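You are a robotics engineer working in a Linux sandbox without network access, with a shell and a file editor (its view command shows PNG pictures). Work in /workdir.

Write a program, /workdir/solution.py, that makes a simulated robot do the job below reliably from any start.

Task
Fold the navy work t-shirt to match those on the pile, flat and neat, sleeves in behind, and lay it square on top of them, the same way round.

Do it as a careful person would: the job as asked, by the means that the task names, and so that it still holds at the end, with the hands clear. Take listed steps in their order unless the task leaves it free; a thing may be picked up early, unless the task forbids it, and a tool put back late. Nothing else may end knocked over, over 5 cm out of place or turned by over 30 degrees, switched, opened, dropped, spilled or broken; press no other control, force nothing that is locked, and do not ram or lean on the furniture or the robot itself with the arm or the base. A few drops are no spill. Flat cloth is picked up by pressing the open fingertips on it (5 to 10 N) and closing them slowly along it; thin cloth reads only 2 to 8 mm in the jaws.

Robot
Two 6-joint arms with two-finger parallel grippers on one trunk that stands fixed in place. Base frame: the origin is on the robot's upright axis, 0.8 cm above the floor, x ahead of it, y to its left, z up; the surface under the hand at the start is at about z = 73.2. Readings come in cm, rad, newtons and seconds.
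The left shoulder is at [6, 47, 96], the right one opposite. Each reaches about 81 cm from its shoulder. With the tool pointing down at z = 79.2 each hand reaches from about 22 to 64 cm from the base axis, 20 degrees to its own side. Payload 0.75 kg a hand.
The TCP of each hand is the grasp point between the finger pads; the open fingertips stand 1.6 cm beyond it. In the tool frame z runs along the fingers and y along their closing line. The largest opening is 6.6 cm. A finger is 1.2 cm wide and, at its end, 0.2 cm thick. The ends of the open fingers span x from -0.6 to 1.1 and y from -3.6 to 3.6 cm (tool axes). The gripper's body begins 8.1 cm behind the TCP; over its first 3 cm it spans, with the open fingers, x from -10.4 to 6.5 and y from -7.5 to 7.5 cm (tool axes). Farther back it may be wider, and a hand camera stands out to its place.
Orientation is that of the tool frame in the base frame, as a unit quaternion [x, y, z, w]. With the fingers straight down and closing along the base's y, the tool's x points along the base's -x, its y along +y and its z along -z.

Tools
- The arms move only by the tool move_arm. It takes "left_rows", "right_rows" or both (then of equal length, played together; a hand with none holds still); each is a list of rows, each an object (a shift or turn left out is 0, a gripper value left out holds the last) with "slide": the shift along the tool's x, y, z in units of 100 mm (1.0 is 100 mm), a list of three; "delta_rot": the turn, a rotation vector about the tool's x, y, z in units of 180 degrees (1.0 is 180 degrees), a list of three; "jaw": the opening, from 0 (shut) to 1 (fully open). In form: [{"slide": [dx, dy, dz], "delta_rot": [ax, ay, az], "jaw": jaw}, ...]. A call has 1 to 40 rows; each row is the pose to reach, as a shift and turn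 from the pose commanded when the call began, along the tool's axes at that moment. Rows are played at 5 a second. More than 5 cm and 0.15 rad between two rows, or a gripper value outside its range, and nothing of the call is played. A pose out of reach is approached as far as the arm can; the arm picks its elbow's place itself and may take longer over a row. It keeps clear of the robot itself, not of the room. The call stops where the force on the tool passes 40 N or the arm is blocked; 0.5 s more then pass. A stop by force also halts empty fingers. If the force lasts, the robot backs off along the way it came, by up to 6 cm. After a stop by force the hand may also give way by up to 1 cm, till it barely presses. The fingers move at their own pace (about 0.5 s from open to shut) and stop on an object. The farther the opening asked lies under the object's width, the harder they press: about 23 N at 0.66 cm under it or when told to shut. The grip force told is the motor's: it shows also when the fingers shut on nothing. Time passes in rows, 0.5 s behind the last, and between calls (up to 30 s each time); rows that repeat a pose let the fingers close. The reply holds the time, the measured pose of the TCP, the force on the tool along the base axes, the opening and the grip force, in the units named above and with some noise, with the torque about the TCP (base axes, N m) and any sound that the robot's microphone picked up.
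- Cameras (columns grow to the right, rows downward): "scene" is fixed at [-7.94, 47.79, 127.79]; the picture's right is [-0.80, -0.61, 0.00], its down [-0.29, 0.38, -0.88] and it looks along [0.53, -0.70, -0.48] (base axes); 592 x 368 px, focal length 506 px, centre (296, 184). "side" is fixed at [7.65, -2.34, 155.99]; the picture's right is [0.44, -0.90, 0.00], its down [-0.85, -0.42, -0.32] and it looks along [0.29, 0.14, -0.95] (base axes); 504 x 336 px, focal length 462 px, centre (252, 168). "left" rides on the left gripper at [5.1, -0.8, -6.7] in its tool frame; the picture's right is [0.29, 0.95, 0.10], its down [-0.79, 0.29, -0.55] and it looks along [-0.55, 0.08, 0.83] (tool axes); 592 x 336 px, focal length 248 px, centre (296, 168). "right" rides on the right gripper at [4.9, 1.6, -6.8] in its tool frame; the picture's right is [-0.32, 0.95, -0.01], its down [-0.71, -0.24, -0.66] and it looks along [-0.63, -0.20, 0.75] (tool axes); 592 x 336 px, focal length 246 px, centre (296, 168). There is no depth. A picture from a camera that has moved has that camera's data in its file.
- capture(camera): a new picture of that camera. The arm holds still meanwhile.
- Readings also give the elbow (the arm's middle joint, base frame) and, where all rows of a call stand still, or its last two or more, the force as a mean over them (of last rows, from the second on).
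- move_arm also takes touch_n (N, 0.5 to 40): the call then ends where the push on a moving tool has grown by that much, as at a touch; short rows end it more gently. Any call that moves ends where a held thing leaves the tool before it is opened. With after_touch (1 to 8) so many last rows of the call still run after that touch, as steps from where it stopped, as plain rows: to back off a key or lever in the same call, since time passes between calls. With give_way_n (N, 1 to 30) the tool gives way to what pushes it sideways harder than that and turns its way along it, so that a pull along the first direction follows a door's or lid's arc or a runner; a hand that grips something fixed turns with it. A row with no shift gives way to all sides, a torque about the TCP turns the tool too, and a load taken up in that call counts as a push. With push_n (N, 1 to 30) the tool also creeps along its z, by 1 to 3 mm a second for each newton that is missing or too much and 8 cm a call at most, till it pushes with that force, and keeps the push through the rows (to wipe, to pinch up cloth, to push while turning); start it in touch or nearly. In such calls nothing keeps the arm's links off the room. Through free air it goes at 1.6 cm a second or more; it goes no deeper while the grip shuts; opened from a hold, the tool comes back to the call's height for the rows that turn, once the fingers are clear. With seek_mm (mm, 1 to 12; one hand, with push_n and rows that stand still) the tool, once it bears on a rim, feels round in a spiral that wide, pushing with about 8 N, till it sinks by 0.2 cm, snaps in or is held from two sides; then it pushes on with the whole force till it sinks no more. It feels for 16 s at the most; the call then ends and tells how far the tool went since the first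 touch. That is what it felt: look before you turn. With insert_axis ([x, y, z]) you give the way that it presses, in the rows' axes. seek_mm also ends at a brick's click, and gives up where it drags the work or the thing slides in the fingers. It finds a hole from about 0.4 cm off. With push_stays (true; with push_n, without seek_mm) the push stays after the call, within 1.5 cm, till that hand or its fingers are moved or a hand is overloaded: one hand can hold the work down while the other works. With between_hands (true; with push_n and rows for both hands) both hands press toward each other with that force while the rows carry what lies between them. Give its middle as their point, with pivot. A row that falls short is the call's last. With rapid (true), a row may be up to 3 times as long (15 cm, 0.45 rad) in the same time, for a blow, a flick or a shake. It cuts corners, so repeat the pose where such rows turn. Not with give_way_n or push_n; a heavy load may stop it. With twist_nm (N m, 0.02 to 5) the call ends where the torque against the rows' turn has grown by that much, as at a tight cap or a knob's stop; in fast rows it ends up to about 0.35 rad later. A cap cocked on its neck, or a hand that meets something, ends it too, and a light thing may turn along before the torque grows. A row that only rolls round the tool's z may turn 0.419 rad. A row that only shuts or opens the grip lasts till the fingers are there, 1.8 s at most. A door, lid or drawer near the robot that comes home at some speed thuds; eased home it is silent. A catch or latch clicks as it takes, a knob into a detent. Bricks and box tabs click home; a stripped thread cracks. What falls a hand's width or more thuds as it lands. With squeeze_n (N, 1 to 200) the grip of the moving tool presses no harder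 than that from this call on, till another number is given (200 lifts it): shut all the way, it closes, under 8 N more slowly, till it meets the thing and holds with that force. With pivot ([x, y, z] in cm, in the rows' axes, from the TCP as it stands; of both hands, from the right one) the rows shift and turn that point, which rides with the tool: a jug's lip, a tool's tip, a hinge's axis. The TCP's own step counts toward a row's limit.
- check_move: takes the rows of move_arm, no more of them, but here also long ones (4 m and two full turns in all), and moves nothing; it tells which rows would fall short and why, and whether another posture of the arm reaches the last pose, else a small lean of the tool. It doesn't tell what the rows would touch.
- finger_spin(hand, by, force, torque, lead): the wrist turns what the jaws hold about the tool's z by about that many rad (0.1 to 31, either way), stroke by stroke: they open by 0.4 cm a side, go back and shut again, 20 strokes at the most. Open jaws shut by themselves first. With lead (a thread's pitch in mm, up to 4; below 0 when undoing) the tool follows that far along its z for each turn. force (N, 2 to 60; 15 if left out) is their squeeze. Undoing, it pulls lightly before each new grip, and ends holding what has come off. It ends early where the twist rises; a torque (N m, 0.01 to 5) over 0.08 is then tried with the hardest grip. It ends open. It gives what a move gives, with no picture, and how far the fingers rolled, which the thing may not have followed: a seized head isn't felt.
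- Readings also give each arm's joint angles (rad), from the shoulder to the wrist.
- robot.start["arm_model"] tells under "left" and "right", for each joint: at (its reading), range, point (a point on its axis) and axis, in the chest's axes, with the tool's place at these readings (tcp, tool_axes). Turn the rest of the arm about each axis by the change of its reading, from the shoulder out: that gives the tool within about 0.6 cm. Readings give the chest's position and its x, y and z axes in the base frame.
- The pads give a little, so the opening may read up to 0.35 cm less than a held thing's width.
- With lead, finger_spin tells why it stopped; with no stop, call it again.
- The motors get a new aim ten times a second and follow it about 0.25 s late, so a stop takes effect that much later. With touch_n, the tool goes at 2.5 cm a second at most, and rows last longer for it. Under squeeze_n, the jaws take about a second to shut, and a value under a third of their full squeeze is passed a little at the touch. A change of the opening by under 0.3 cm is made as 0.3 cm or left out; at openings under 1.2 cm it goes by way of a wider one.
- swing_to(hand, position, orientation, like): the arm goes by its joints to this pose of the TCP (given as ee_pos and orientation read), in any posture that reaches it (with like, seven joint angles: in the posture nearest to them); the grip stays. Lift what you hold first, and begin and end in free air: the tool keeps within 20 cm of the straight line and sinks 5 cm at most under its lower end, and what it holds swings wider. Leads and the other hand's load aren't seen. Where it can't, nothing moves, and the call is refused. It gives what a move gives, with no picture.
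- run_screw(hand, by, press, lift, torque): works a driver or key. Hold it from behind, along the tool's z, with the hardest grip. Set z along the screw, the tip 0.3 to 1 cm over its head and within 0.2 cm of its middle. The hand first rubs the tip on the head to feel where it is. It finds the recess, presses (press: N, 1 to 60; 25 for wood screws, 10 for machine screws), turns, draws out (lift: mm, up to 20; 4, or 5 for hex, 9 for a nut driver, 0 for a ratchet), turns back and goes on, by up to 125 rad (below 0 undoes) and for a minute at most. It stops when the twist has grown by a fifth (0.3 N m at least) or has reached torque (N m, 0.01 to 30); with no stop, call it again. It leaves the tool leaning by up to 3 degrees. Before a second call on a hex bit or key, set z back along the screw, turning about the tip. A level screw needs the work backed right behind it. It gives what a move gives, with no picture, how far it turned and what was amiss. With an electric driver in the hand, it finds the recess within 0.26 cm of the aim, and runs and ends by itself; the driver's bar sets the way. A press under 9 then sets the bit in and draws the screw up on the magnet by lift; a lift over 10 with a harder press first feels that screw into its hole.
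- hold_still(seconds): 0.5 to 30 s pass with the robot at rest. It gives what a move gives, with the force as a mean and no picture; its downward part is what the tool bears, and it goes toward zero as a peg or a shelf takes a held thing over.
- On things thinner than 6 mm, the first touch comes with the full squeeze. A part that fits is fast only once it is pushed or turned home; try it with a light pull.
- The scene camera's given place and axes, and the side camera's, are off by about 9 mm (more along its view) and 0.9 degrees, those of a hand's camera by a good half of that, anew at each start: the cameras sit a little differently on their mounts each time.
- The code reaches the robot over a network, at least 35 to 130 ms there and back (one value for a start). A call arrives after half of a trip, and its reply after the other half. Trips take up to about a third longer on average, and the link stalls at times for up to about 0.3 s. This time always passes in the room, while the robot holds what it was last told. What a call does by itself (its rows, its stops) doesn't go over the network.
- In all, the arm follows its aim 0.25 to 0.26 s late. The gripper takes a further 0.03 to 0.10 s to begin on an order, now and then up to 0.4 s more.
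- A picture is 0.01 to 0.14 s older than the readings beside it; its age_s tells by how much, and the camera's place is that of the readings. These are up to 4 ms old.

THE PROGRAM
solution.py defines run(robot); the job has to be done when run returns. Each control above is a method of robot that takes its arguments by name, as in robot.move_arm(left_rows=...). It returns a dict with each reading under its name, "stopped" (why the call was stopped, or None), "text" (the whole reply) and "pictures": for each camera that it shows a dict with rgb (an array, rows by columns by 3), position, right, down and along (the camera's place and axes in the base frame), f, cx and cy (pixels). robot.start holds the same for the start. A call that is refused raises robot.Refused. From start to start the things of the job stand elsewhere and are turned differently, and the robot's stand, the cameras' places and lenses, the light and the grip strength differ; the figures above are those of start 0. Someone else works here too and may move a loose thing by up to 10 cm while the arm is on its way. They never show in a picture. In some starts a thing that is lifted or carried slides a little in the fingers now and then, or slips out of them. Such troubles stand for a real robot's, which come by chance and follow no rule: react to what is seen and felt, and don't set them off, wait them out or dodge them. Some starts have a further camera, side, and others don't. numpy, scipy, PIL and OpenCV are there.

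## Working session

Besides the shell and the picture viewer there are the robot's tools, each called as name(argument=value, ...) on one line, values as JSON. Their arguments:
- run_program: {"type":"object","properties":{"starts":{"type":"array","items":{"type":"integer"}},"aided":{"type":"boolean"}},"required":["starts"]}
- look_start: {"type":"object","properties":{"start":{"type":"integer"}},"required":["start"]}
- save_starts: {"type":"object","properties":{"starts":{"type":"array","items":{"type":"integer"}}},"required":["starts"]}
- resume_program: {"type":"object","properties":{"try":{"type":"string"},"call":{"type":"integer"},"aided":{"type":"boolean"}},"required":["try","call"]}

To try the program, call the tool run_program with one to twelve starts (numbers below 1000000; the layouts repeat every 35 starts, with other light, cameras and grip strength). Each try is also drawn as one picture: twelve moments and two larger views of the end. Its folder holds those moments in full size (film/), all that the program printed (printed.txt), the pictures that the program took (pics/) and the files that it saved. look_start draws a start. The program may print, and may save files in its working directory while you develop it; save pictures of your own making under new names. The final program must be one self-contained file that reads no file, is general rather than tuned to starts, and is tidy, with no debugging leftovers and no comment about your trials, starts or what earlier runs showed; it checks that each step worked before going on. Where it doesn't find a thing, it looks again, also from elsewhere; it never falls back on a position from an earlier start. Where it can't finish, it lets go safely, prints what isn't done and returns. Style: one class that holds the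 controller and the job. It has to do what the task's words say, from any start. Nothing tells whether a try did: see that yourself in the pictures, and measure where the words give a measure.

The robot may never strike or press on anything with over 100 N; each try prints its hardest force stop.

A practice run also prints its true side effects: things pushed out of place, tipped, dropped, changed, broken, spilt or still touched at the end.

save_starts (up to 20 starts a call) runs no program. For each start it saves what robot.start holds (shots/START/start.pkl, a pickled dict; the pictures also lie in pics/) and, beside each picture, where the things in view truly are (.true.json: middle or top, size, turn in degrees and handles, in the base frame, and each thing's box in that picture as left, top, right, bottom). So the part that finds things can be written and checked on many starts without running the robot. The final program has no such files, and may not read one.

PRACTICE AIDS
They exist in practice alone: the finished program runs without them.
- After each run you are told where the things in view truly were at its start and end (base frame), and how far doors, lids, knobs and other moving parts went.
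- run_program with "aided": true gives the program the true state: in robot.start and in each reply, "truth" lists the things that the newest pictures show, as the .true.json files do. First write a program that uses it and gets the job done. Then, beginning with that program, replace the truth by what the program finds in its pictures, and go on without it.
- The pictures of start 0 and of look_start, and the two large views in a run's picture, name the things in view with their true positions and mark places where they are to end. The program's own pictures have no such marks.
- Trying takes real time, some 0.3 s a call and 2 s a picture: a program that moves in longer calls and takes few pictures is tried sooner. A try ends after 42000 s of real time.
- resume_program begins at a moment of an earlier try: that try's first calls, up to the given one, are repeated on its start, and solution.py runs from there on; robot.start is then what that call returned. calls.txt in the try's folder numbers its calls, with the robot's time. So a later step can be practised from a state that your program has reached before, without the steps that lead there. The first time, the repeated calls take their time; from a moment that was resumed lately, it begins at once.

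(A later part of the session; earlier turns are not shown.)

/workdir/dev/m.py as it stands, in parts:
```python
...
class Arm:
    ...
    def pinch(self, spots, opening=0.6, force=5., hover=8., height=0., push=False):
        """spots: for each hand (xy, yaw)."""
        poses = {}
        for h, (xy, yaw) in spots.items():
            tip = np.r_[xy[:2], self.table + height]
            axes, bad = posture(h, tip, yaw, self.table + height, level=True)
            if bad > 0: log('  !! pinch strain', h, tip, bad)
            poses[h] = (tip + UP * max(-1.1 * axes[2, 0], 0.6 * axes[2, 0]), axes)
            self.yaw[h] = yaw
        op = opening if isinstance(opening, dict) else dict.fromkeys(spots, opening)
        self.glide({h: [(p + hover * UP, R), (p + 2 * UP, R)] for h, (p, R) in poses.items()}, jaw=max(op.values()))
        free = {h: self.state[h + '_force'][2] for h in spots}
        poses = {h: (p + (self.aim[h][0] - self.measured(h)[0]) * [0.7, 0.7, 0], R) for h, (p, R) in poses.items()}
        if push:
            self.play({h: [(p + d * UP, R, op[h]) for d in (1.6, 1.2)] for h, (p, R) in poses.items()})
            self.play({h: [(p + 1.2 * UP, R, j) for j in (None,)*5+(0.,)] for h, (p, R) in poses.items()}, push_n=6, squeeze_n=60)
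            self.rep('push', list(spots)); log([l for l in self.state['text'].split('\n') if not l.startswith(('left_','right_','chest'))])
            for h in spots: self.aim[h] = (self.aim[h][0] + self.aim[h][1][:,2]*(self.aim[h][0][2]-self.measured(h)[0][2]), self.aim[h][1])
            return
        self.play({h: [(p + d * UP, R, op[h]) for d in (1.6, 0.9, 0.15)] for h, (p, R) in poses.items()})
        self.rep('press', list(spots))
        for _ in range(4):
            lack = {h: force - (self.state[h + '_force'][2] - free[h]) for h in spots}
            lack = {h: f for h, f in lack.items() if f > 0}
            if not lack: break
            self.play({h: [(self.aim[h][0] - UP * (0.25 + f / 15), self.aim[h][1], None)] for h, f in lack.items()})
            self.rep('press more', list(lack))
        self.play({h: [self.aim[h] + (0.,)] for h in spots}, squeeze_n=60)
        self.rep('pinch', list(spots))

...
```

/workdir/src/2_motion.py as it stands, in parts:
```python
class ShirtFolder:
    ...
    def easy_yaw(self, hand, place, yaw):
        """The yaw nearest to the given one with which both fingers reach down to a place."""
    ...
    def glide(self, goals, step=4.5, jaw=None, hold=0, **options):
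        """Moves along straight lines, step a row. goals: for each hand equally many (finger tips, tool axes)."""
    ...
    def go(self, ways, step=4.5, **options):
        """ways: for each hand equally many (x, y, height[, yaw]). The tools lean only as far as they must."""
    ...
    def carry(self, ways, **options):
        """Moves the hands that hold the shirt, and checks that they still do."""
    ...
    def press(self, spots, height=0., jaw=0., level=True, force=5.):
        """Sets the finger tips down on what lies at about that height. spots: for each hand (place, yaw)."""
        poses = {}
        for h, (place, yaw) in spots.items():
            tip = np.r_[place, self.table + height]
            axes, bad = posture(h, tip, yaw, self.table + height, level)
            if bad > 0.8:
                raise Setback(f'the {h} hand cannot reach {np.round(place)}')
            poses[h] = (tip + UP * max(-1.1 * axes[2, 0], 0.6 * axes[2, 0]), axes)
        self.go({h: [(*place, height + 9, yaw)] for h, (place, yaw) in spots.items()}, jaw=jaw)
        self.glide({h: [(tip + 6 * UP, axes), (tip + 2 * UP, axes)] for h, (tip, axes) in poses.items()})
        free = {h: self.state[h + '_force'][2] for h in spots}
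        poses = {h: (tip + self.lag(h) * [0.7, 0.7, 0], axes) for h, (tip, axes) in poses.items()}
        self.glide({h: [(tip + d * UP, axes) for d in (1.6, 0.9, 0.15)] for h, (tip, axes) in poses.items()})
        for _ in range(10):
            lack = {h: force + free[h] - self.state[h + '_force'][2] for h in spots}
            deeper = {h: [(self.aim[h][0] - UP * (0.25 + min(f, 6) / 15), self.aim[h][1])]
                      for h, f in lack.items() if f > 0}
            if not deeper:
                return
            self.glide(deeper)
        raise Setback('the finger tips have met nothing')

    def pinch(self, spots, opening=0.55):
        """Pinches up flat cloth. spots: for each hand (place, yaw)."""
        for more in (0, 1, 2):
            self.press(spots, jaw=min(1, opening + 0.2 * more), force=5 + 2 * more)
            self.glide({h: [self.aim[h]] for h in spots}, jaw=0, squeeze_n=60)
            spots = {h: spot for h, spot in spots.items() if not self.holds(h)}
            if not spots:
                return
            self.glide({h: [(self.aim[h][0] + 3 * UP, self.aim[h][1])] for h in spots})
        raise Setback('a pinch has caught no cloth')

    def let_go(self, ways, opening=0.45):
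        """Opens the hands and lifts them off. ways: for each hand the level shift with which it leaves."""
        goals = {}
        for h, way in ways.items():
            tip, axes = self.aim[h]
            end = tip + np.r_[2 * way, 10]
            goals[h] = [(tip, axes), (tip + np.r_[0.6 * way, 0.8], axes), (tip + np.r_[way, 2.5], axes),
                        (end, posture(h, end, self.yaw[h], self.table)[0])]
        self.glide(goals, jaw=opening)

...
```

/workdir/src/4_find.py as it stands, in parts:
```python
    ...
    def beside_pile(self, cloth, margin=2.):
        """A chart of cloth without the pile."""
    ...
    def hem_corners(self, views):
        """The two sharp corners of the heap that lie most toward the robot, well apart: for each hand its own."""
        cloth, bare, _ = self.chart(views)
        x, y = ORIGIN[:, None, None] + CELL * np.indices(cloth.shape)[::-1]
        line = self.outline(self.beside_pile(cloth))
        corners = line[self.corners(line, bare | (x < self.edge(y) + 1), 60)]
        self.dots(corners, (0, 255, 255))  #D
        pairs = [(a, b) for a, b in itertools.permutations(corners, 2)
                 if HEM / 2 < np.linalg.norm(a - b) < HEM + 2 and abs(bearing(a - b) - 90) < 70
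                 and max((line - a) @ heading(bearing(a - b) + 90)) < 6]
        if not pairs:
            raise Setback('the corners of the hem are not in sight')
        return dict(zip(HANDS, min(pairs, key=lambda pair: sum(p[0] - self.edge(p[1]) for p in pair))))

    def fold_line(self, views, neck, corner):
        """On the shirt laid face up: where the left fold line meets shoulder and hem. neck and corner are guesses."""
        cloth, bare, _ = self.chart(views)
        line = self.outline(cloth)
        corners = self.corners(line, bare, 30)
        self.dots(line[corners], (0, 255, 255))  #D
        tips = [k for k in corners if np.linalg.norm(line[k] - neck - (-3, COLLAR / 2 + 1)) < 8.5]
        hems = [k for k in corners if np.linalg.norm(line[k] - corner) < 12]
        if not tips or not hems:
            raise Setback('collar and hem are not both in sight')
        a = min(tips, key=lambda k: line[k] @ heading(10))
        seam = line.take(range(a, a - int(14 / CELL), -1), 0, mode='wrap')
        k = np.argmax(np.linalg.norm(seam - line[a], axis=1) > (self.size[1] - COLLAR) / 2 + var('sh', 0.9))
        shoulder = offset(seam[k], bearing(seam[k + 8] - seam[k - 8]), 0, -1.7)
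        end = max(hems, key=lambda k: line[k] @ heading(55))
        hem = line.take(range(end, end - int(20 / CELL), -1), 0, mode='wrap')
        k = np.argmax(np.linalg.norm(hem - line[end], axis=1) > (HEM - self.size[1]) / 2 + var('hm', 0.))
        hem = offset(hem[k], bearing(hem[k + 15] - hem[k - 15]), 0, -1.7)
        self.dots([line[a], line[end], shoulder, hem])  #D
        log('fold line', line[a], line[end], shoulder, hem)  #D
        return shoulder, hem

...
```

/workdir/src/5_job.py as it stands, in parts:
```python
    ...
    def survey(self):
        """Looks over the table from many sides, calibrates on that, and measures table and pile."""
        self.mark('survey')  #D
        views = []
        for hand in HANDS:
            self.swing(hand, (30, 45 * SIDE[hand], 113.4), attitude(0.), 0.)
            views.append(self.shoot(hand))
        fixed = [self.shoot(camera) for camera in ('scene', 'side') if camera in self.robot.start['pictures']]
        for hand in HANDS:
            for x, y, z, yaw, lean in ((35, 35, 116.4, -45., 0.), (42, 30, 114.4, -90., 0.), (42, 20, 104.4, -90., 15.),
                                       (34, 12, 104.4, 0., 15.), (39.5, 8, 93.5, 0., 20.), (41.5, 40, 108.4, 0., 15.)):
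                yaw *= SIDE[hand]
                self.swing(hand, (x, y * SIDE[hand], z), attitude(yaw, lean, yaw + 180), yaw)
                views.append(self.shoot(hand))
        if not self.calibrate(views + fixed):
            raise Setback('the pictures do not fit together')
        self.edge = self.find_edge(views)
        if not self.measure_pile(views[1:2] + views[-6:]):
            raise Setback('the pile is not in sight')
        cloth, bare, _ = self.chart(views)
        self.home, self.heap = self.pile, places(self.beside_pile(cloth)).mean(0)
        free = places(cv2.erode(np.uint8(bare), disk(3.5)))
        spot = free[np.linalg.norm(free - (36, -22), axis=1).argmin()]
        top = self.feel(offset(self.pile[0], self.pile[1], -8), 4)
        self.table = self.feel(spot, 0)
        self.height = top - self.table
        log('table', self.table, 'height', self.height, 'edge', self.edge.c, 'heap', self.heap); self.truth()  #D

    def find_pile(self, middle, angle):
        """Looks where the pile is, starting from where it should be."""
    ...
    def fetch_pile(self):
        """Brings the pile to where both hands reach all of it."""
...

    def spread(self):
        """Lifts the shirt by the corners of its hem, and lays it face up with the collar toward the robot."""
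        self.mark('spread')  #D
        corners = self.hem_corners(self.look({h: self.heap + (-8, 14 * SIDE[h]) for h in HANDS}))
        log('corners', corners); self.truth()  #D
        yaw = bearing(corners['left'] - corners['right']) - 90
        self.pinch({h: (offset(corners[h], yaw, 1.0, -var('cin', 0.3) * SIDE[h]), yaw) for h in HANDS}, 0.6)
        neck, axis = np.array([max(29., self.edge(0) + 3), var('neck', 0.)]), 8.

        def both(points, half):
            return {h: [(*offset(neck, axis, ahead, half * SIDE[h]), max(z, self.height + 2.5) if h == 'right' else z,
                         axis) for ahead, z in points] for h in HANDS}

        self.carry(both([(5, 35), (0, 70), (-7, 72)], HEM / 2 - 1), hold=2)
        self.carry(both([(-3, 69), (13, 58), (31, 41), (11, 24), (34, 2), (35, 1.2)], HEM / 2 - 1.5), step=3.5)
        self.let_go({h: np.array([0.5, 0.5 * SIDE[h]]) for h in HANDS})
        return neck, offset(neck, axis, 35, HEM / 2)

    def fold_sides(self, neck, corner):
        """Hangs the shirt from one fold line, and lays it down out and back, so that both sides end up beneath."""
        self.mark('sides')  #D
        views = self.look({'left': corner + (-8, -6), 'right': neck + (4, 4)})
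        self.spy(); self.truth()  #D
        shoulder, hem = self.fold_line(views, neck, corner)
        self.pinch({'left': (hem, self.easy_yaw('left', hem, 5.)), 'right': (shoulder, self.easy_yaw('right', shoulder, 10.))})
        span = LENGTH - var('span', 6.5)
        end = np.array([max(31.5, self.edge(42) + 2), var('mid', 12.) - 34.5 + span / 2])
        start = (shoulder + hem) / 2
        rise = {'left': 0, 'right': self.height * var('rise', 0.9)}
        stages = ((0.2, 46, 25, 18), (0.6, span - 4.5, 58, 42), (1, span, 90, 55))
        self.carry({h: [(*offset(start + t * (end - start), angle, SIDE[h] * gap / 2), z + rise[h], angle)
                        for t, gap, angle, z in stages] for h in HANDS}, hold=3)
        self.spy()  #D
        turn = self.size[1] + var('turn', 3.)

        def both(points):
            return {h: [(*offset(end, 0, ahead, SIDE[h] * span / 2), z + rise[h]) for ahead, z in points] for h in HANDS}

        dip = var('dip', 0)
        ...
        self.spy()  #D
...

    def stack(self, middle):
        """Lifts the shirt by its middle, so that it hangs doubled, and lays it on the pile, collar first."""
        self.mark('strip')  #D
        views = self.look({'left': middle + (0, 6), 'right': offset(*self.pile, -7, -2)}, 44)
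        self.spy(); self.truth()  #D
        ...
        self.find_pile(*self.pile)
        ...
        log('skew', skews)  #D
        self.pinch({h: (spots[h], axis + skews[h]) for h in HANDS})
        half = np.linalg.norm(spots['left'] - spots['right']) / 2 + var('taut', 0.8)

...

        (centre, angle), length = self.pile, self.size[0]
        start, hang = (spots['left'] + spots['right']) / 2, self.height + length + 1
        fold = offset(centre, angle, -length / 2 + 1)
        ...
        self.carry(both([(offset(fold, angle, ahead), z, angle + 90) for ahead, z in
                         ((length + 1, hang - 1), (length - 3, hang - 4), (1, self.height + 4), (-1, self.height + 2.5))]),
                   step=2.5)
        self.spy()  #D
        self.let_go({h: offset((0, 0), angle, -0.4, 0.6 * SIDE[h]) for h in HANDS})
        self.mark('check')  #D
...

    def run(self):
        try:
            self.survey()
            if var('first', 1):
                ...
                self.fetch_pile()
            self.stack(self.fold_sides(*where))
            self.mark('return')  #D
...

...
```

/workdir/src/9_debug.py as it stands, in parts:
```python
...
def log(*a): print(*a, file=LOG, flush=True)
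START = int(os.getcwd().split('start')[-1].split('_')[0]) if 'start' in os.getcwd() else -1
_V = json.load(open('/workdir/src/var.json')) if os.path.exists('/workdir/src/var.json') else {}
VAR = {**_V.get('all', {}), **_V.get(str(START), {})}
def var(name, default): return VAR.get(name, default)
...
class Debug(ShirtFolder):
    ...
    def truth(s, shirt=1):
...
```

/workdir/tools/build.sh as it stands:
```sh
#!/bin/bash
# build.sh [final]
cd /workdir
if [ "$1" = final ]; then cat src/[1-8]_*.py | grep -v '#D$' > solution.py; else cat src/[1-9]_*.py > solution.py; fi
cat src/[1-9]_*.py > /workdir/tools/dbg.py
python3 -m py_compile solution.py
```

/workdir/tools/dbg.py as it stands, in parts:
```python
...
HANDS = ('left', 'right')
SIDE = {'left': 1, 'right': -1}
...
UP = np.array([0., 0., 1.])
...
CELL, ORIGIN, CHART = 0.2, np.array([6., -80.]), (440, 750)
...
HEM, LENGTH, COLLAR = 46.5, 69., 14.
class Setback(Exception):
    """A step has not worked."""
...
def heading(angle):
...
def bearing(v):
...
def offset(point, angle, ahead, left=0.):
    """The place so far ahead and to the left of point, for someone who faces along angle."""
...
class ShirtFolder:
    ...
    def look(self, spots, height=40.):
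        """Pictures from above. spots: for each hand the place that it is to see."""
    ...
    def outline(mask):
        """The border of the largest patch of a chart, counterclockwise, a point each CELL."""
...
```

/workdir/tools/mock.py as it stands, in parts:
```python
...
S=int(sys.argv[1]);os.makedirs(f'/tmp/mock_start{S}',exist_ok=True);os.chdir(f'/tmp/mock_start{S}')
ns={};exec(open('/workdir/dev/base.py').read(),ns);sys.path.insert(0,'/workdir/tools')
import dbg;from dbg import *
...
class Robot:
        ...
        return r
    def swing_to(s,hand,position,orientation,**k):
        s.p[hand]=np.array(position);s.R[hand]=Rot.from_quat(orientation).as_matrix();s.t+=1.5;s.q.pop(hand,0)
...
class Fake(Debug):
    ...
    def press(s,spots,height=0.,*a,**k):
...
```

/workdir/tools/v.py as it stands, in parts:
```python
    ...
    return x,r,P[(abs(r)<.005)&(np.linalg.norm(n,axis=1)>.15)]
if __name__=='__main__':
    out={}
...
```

View /workdir/view/a.png

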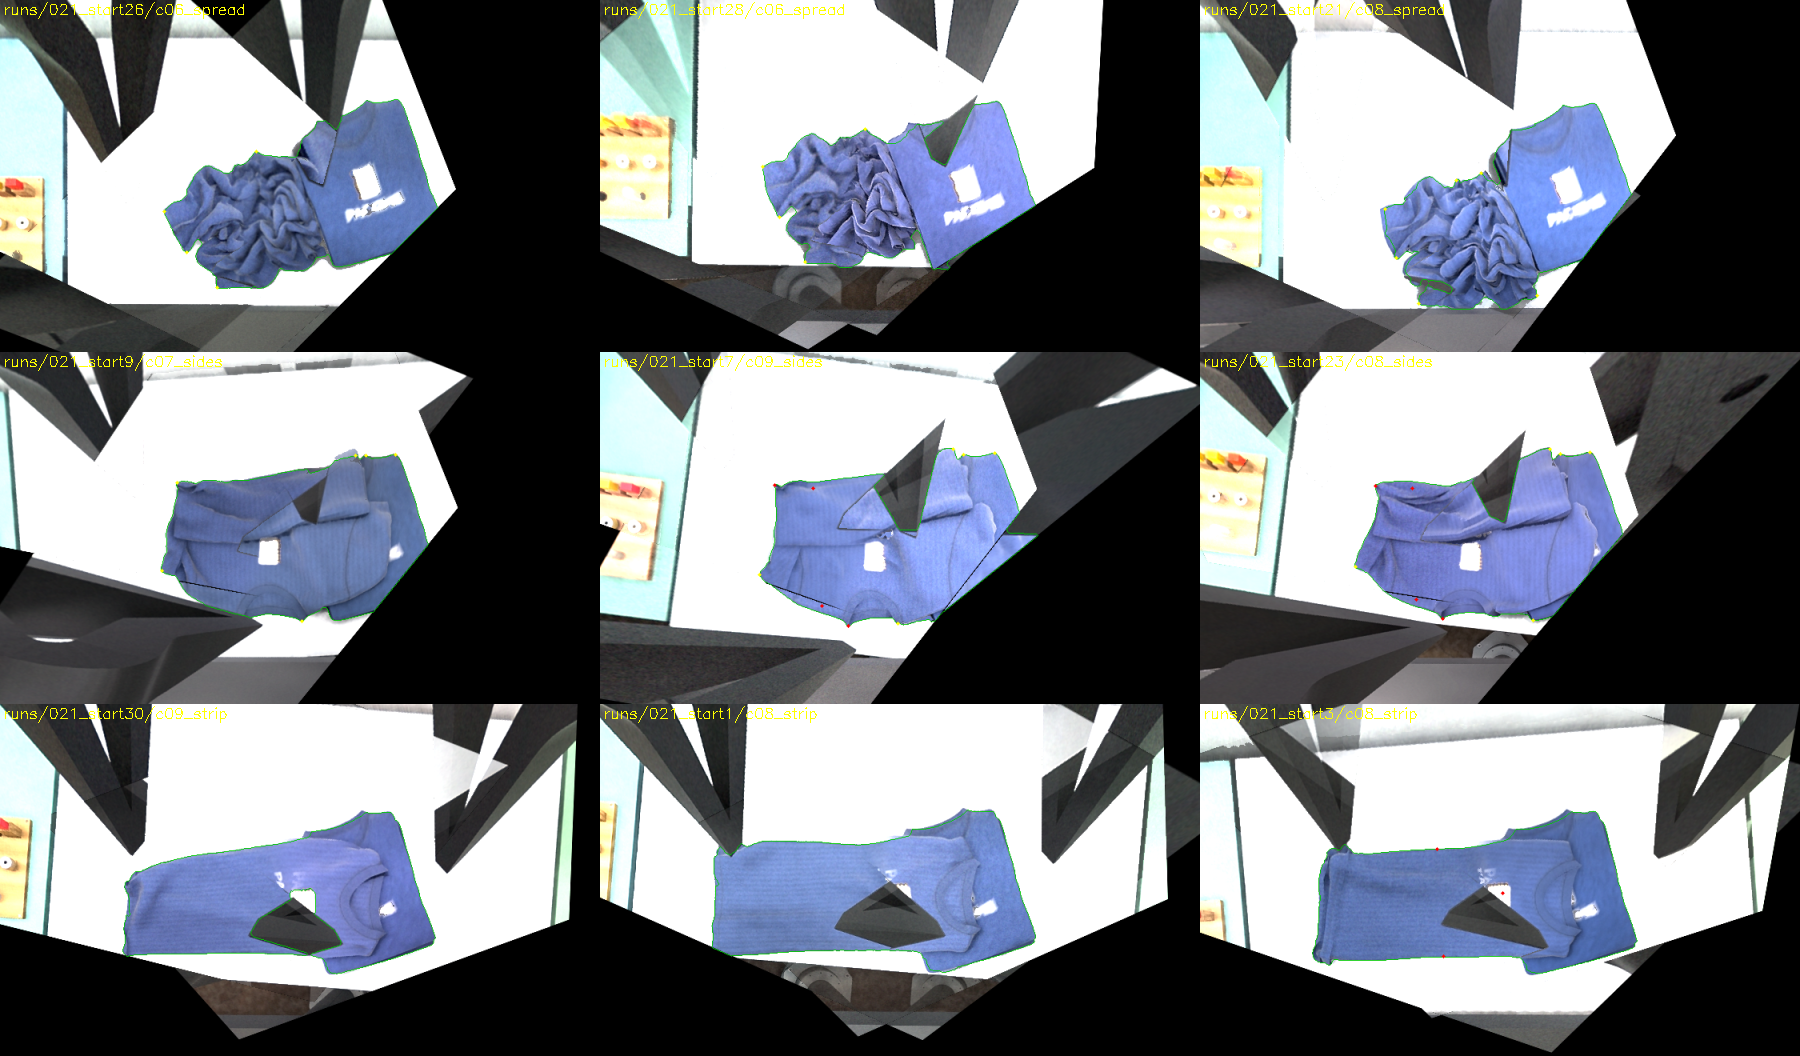

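```bash
cd /workdir
cat > tools/crop.py <<'E'
# crop.py x0 x1 y0 y1 z res cols  RUN:STAGE:CAM[:index] ...   top view of single calibrated views -> view/a.png
import sys,glob,pickle,cv2,numpy as np
sys.path.insert(0,'/workdir/tools')
from scipy.spatial.transform import Rotation
def load(run,stage=None,cam=None):
    out=[];pics={}
    for f in sorted(glob.glob(f'/workdir/runs/{run}/pics/*.png')):
        if not f.split('/')[-1].startswith('000'):pics.setdefault(f[:-4].split('_')[-1],[]).append(f)
    cnt={}
    for f in sorted(glob.glob(f'/workdir/runs/{run}/v/*.pkl')):
        d=pickle.load(open(f,'rb'));v=d['view'];c=v['cam'];i=cnt.get(c,0);cnt[c]=i+1
        if (stage in(None,v['stage'])) and (cam is None or c in cam):
            v['file']=pics[c][i];v['rgb']=cv2.imread(pics[c][i])[...,::-1].copy();v['me']=d['me'];out.append(v)
    return out
def top(v,x0,x1,y0,y1,z,res):
    me=v['me'];ch=v['levers']@me['errors'];ax=Rotation.from_rotvec(ch[:3]).apply([v['right'],v['down'],v['along']])
    K=np.array([[v['f'],0,v['cx']],[0,v['f'],v['cy']],[0,0,1]])
    P=np.c_[[0,-1/res,0],[-1/res,0,0],np.r_[x1,y1,me['table']+z]-v['position']-ch[3:]]
    im=cv2.warpPerspective(v['rgb'],K@ax@P,(int((y1-y0)*res),int((x1-x0)*res)),flags=cv2.INTER_CUBIC|cv2.WARP_INVERSE_MAP)
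    return np.uint8(np.clip(im[...,::-1]*(330/np.percentile(v['rgb'].reshape(-1,3),90,axis=0)[::-1]),0,255)).copy()
def grid(ims,cols,out='/workdir/view/a.png'):
    while len(ims)%cols:ims.append(0*ims[0])
    cv2.imwrite(out,np.vstack([np.hstack(ims[i:i+cols]) for i in range(0,len(ims),cols)]))
if __name__=='__main__':
    a=list(map(float,sys.argv[1:7]));ims=[]
    for s in sys.argv[8:]:
        r,st,c,*i=s.split(':');V=load(r.replace('_','_start'),st,[c])
        if not V:continue
        im=top(V[int(i[0]) if i else 0],*a);cv2.putText(im,r,(2,12),0,0.45,(0,0,255),1);ims.append(im)
    grid(ims,int(sys.argv[7]))
E
L="019_5 019_10 019_9 019_3 019_0 019_26 019_7 021_30 021_1 021_3"; python3 tools/crop.py 46 68 2 32 0.5 9 5 $(for r in $L; do echo $r:sides:left; done); cp view/a.png view/b.png; python3 tools/crop.py 28 64 25 55 0.5 9 5 $(for r in $L; do echo $r:strip:left; done); python3 -c "
import cv2,numpy as np;cv2.imwrite('view/a.png',np.vstack([cv2.imread('view/b.png'),cv2.imread('view/a.png')]))"; for r in $L; do echo -n "$r "; sed -n '/^fold line/,/^=== strip/p' runs/${r/_/_start}/log.txt | grep -E "w=0\.[0-9]+ " | head -2 | grep -oE "l \[[^]]*\]|w=[0-9.]+" | tr '\n' ' '; echo; done
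```

```text
019_5 l [61.8 13.2 0.6] w=0.34 w=0.46 l [33.1 49.3 56.6] w=0.3 w=0.42 
019_10 l [62.2 12.4 0.5] w=0.41 w=0.58 l [32.6 47.2 56.6] w=0.35 w=0.23 
019_9 l [61.1 11.9 0.5] w=0.74 w=0.47 l [32.8 49.1 56.6] w=0.32 w=0.2 
019_3 l [61.2 11.8 1. ] w=0.81 w=0.23 l [33. 48.1 56.5] w=0.3 w=0.22 
019_0 l [59.9 12. 0.4] w=0.65 w=0.75 l [33. 48.1 56.3] w=0.34 w=0.36 
019_26 l [60.8 12.3 1. ] w=0.65 w=0.23 l [32.9 46.9 56.5] w=0.42 w=0.21 
019_7 l [62.3 12.8 0.1] w=0.26 w=0.37 l [33. 44.4 56.5] w=0.26 w=0.3 
021_30 l [63.3 15.1 0.3] w=0.17 w=0.32 l [31.8 41.6 54.6] w=0.1 w=0.28 
021_1 l [61.6 15.8 0.4] w=0.84 w=0.34 l [33.2 41.6 54.3] w=0.39 w=0.31 
021_3 l [60.8 16.6 1.3] w=0.51 w=0.2 l [31.9 41.6 54.7] w=0.4 w=0.2 
```

View /workdir/view/a.png

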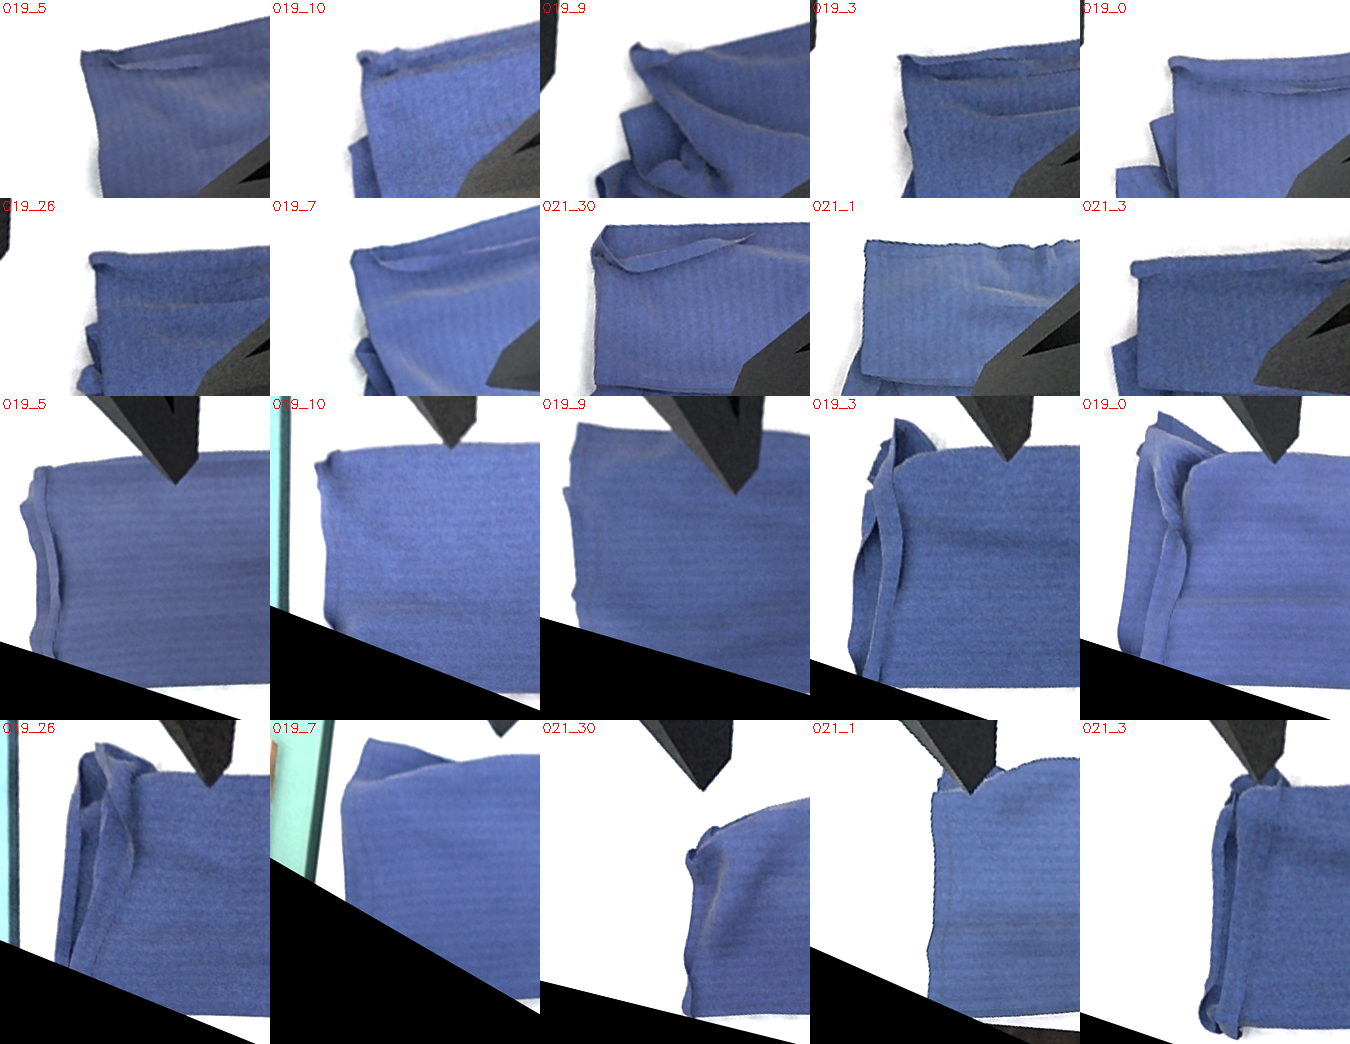

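```bash
cd /workdir; python3 - <<'E'
p='src/2_motion.py';s=open(p).read()
s=s.replace('''        self.go({h: [(*place, height + 9, yaw)] for h, (place, yaw) in spots.items()}, jaw=jaw)
        self.glide({h: [(tip + 6 * UP, axes), (tip + 2 * UP, axes)] for h, (tip, axes) in poses.items()})
''','''            self.yaw[h] = yaw
        self.glide({h: [(tip + 3 * UP - 8 * axes[:, 2], axes), (tip + 2 * UP, axes)] for h, (tip, axes) in poses.items()},
                   jaw=jaw)
''')
a=s.index('    def pinch');b=s.index('    def let_go')
s=s[:a]+'''    def pinch(self, spots, opening=1., enough=0.12):
        """Pinches up flat cloth, till the fingers hold enough of it. spots: for each hand (place, yaw)."""
        for more in (0, 1, 2):
            self.press(spots, jaw=min(1, opening + 0.2 * more), force=5 + 2 * more)
            down = {h: self.aim[h] for h in spots}
            self.glide({h: [(tip + d * UP, axes) for d in (0, 0, 1, 3)] for h, (tip, axes) in down.items()},
                       jaw=0, squeeze_n=60)
            log('PINCH', self.stage, more, {h: self.state[h + '_gripper_width'] for h in spots})  #D
            spots = {h: spots[h] for h in spots if self.state[h + '_gripper_width'] < (enough if more < 2 else 0.08)}
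            if not spots:
                return
            self.glide({h: [(down[h][0] + 1.5 * UP, down[h][1])] for h in spots}, jaw=opening)
        raise Setback('a pinch has caught no cloth')

'''+s[b:]
open(p,'w').write(s)

p='src/4_find.py';s=open(p).read()
s=s.replace('''        x, y = ORIGIN[:, None, None] + CELL * np.indices(cloth.shape)[::-1]
        line = self.outline(self.beside_pile(cloth))
        corners = line[self.corners(line, bare | (x < self.edge(y) + 1), 60)]''','''        line = self.outline(self.beside_pile(cloth))
        corners = line[self.corners(line, bare, 60)]''')
a=s.index('        tips = [k for k');b=s.index('        seam = line.take')
s=s[:a]+'''        near = np.flatnonzero(np.linalg.norm(line - neck - (-3, COLLAR / 2 + 2), axis=1) < 10)
        hems = [k for k in corners if np.linalg.norm(line[k] - corner) < 12]
        if not len(near) or not hems:
            raise Setback('collar and hem are not both in sight')
        a = near[np.argmin(line[near] @ heading(5))]
'''+s[b:]
s=s.replace("bearing(hem[k + 15] - hem[k - 15]), 0, -1.7)","bearing(hem[k + 25] - hem[k - 25]), 0, -var('hin', 3.7))")
open(p,'w').write(s)

p='src/5_job.py';s=open(p).read()
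s=s.replace("""self.heap); self.truth()  #D
""","""self.heap); self.truth()  #D
        return views
""")
s=s.replace("def spread(self):","def spread(self, views):").replace("self.hem_corners(self.look(","self.hem_corners(views + self.look(")
s=s.replace("yaw, 1.0, -var('cin', 0.3) * SIDE[h])","yaw, var('cx', 0.5), -0.3 * SIDE[h])").replace("self.edge(0) + 3), var('neck', 0.)","self.edge(0) + 4.5), var('neck', -1.)")
a=s.index('        def both(points, half):');b=s.index('    def fold_sides')
s=s[:a]+'''        def both(points, half, twist):
            return {h: [(*offset(neck, axis, ahead, half * SIDE[h]), max(z, self.height + 2.5) if h == 'right' else z,
                         axis + twist * SIDE[h] * np.clip((70 - z) / 25, 0, 1)) for ahead, z in points] for h in HANDS}

        self.carry(both([(5, 35), (0, 70), (-7, 72)], HEM / 2 - 1, 0), hold=2)
        self.carry(both([(-3, 69), (13, 58), (25, 48), (8, 31), (34, 3), (37, 1.5)], HEM / 2 - var('slack', 1.), var('twist', 0)), step=3.5)
        self.let_go({h: np.array([0.5, 0.5 * SIDE[h]]) for h in HANDS})
        return neck, offset(neck, axis, 37, HEM / 2)

'''+s[b:]
s=s.replace("span = LENGTH - var('span', 6.5)","span = LENGTH - var('span', 4.8) - var('hin', 3.7)")
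s=s.replace("self.easy_yaw('right', shoulder, 10.))})","self.easy_yaw('right', shoulder, 10.))}, var('op2', 0.8))")
s=s.replace("'right': offset(*self.pile, -7, -2)}, 44)","'right': middle + (-2, -22)}, 44)")
s=s.replace("self.pinch({h: (spots[h], axis + skews[h]) for h in HANDS})","self.pinch({h: (spots[h], axis + skews[h]) for h in HANDS}, enough=0.47)")
s=s.replace("start, hang = (spots['left'] + spots['right']) / 2, self.height + length + 1","start, hang = (spots['left'] + spots['right']) / 2, self.height + length + var('hang', 0)")
s=s.replace("(1, self.height + 4), (-1, self.height + 2.5))","(2.5, self.height + 4), (var('end', 0.5), self.height + 2.5))")
s=s.replace("self.let_go({h: offset((0, 0), angle, -0.4, 0.6 * SIDE[h]) for h in HANDS})","self.let_go({h: offset((0, 0), angle, -1.2, 0.6 * SIDE[h]) for h in HANDS})")
a=s.index("            self.survey()");b=s.index("            self.stack(self")
s=s[:a]+'''            where = self.spread(self.survey())
            self.fetch_pile()
'''+s[b:]
open(p,'w').write(s)
import json
json.dump({"all":{"mid":13,"stop":"return"},**{str(s):{"dip":[0,5][i%2],"twist":[0,80,80][i%3],"hin":[3.7,2.0][i//2%2],"inset":[1.3,2.3][i//4%2]} for i,s in enumerate([5,3,26,9,30,28,21,2,1,7,10,23])}},open('src/var.json','w'))
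E
tools/build.sh; for s in 3 26 2 1; do python3 tools/mock.py $s 2>&1 | cut -c1-200 | grep -vE "^ |===|Traceback|Keyb" | head; grep -E '!!|TROUB' /tmp/mock_start$s/log.txt; done
```

```text
spread hands close 5.3 {'left': array([ 27.26,  24.57, 107.26]), 'right': array([ 27.19,  -9.11, 107.26])}
spread hands close 5.1 {'left': array([20.93, 19.94, 77.41]), 'right': array([23.7 , -7.96, 77.41])}
stack hands close 4.9 {'left': array([ 61.58,   0.16, 116.53]), 'right': array([ 69.73, -26.64, 116.99])}
spread hands close 4.2 {'left': array([ 28.48,  21.25, 107.06]), 'right': array([ 28.85, -12.19, 107.06])}
spread hands close 4.4 {'left': array([23.72, 15.06, 77.22]), 'right': array([ 29.1 , -11.99,  77.12])}
stack hands close 4.8 {'left': array([ 61.39,   0.09, 115.94]), 'right': array([ 69.52, -26.71, 116.35])}
stack hands close 4.6 {'left': array([ 61.77,  -0.8 , 117.28]), 'right': array([ 69.28, -25.76, 117.8 ])}
stack hands close 5.6 {'left': array([ 61.25,   0.04, 115.84]), 'right': array([ 69.41, -26.75, 116.3 ])}
```

```bash
cd /workdir && ls src tools && wc -l src/* && cat src/var.json | head -50
```

```text
src:
1_head.py
2_motion.py
3_vision.py
4_find.py
5_job.py
9_debug.py
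var.json

tools:
ba.py
ba2.py
build.sh
crop.py
dbg.py
drag.py
geo.py
last.sh
lg.sh
mock.py
mont.py
tv.py
v.py
  130 src/1_head.py
  164 src/2_motion.py
  139 src/3_vision.py
  119 src/4_find.py
  161 src/5_job.py
   94 src/9_debug.py
    0 src/var.json
  807 total
{"all": {"mid": 13, "stop": "return"}, "5": {"dip": 0, "twist": 0, "hin": 3.7, "inset": 1.3}, "3": {"dip": 5, "twist": 80, "hin": 3.7, "inset": 1.3}, "26": {"dip": 0, "twist": 80, "hin": 2.0, "inset": 1.3}, "9": {"dip": 5, "twist": 0, "hin": 2.0, "inset": 1.3}, "30": {"dip": 0, "twist": 80, "hin": 3.7, "inset": 2.3}, "28": {"dip": 5, "twist": 80, "hin": 3.7, "inset": 2.3}, "21": {"dip": 0, "twist": 0, "hin": 2.0, "inset": 2.3}, "2": {"dip": 5, "twist": 80, "hin": 2.0, "inset": 2.3}, "1": {"dip": 0, "twist": 80, "hin": 3.7, "inset": 1.3}, "7": {"dip": 5, "twist": 0, "hin": 3.7, "inset": 1.3}, "10": {"dip": 0, "twist": 80, "hin": 2.0, "inset": 1.3}, "23": {"dip": 5, "twist": 80, "hin": 2.0, "inset": 1.3}}
```

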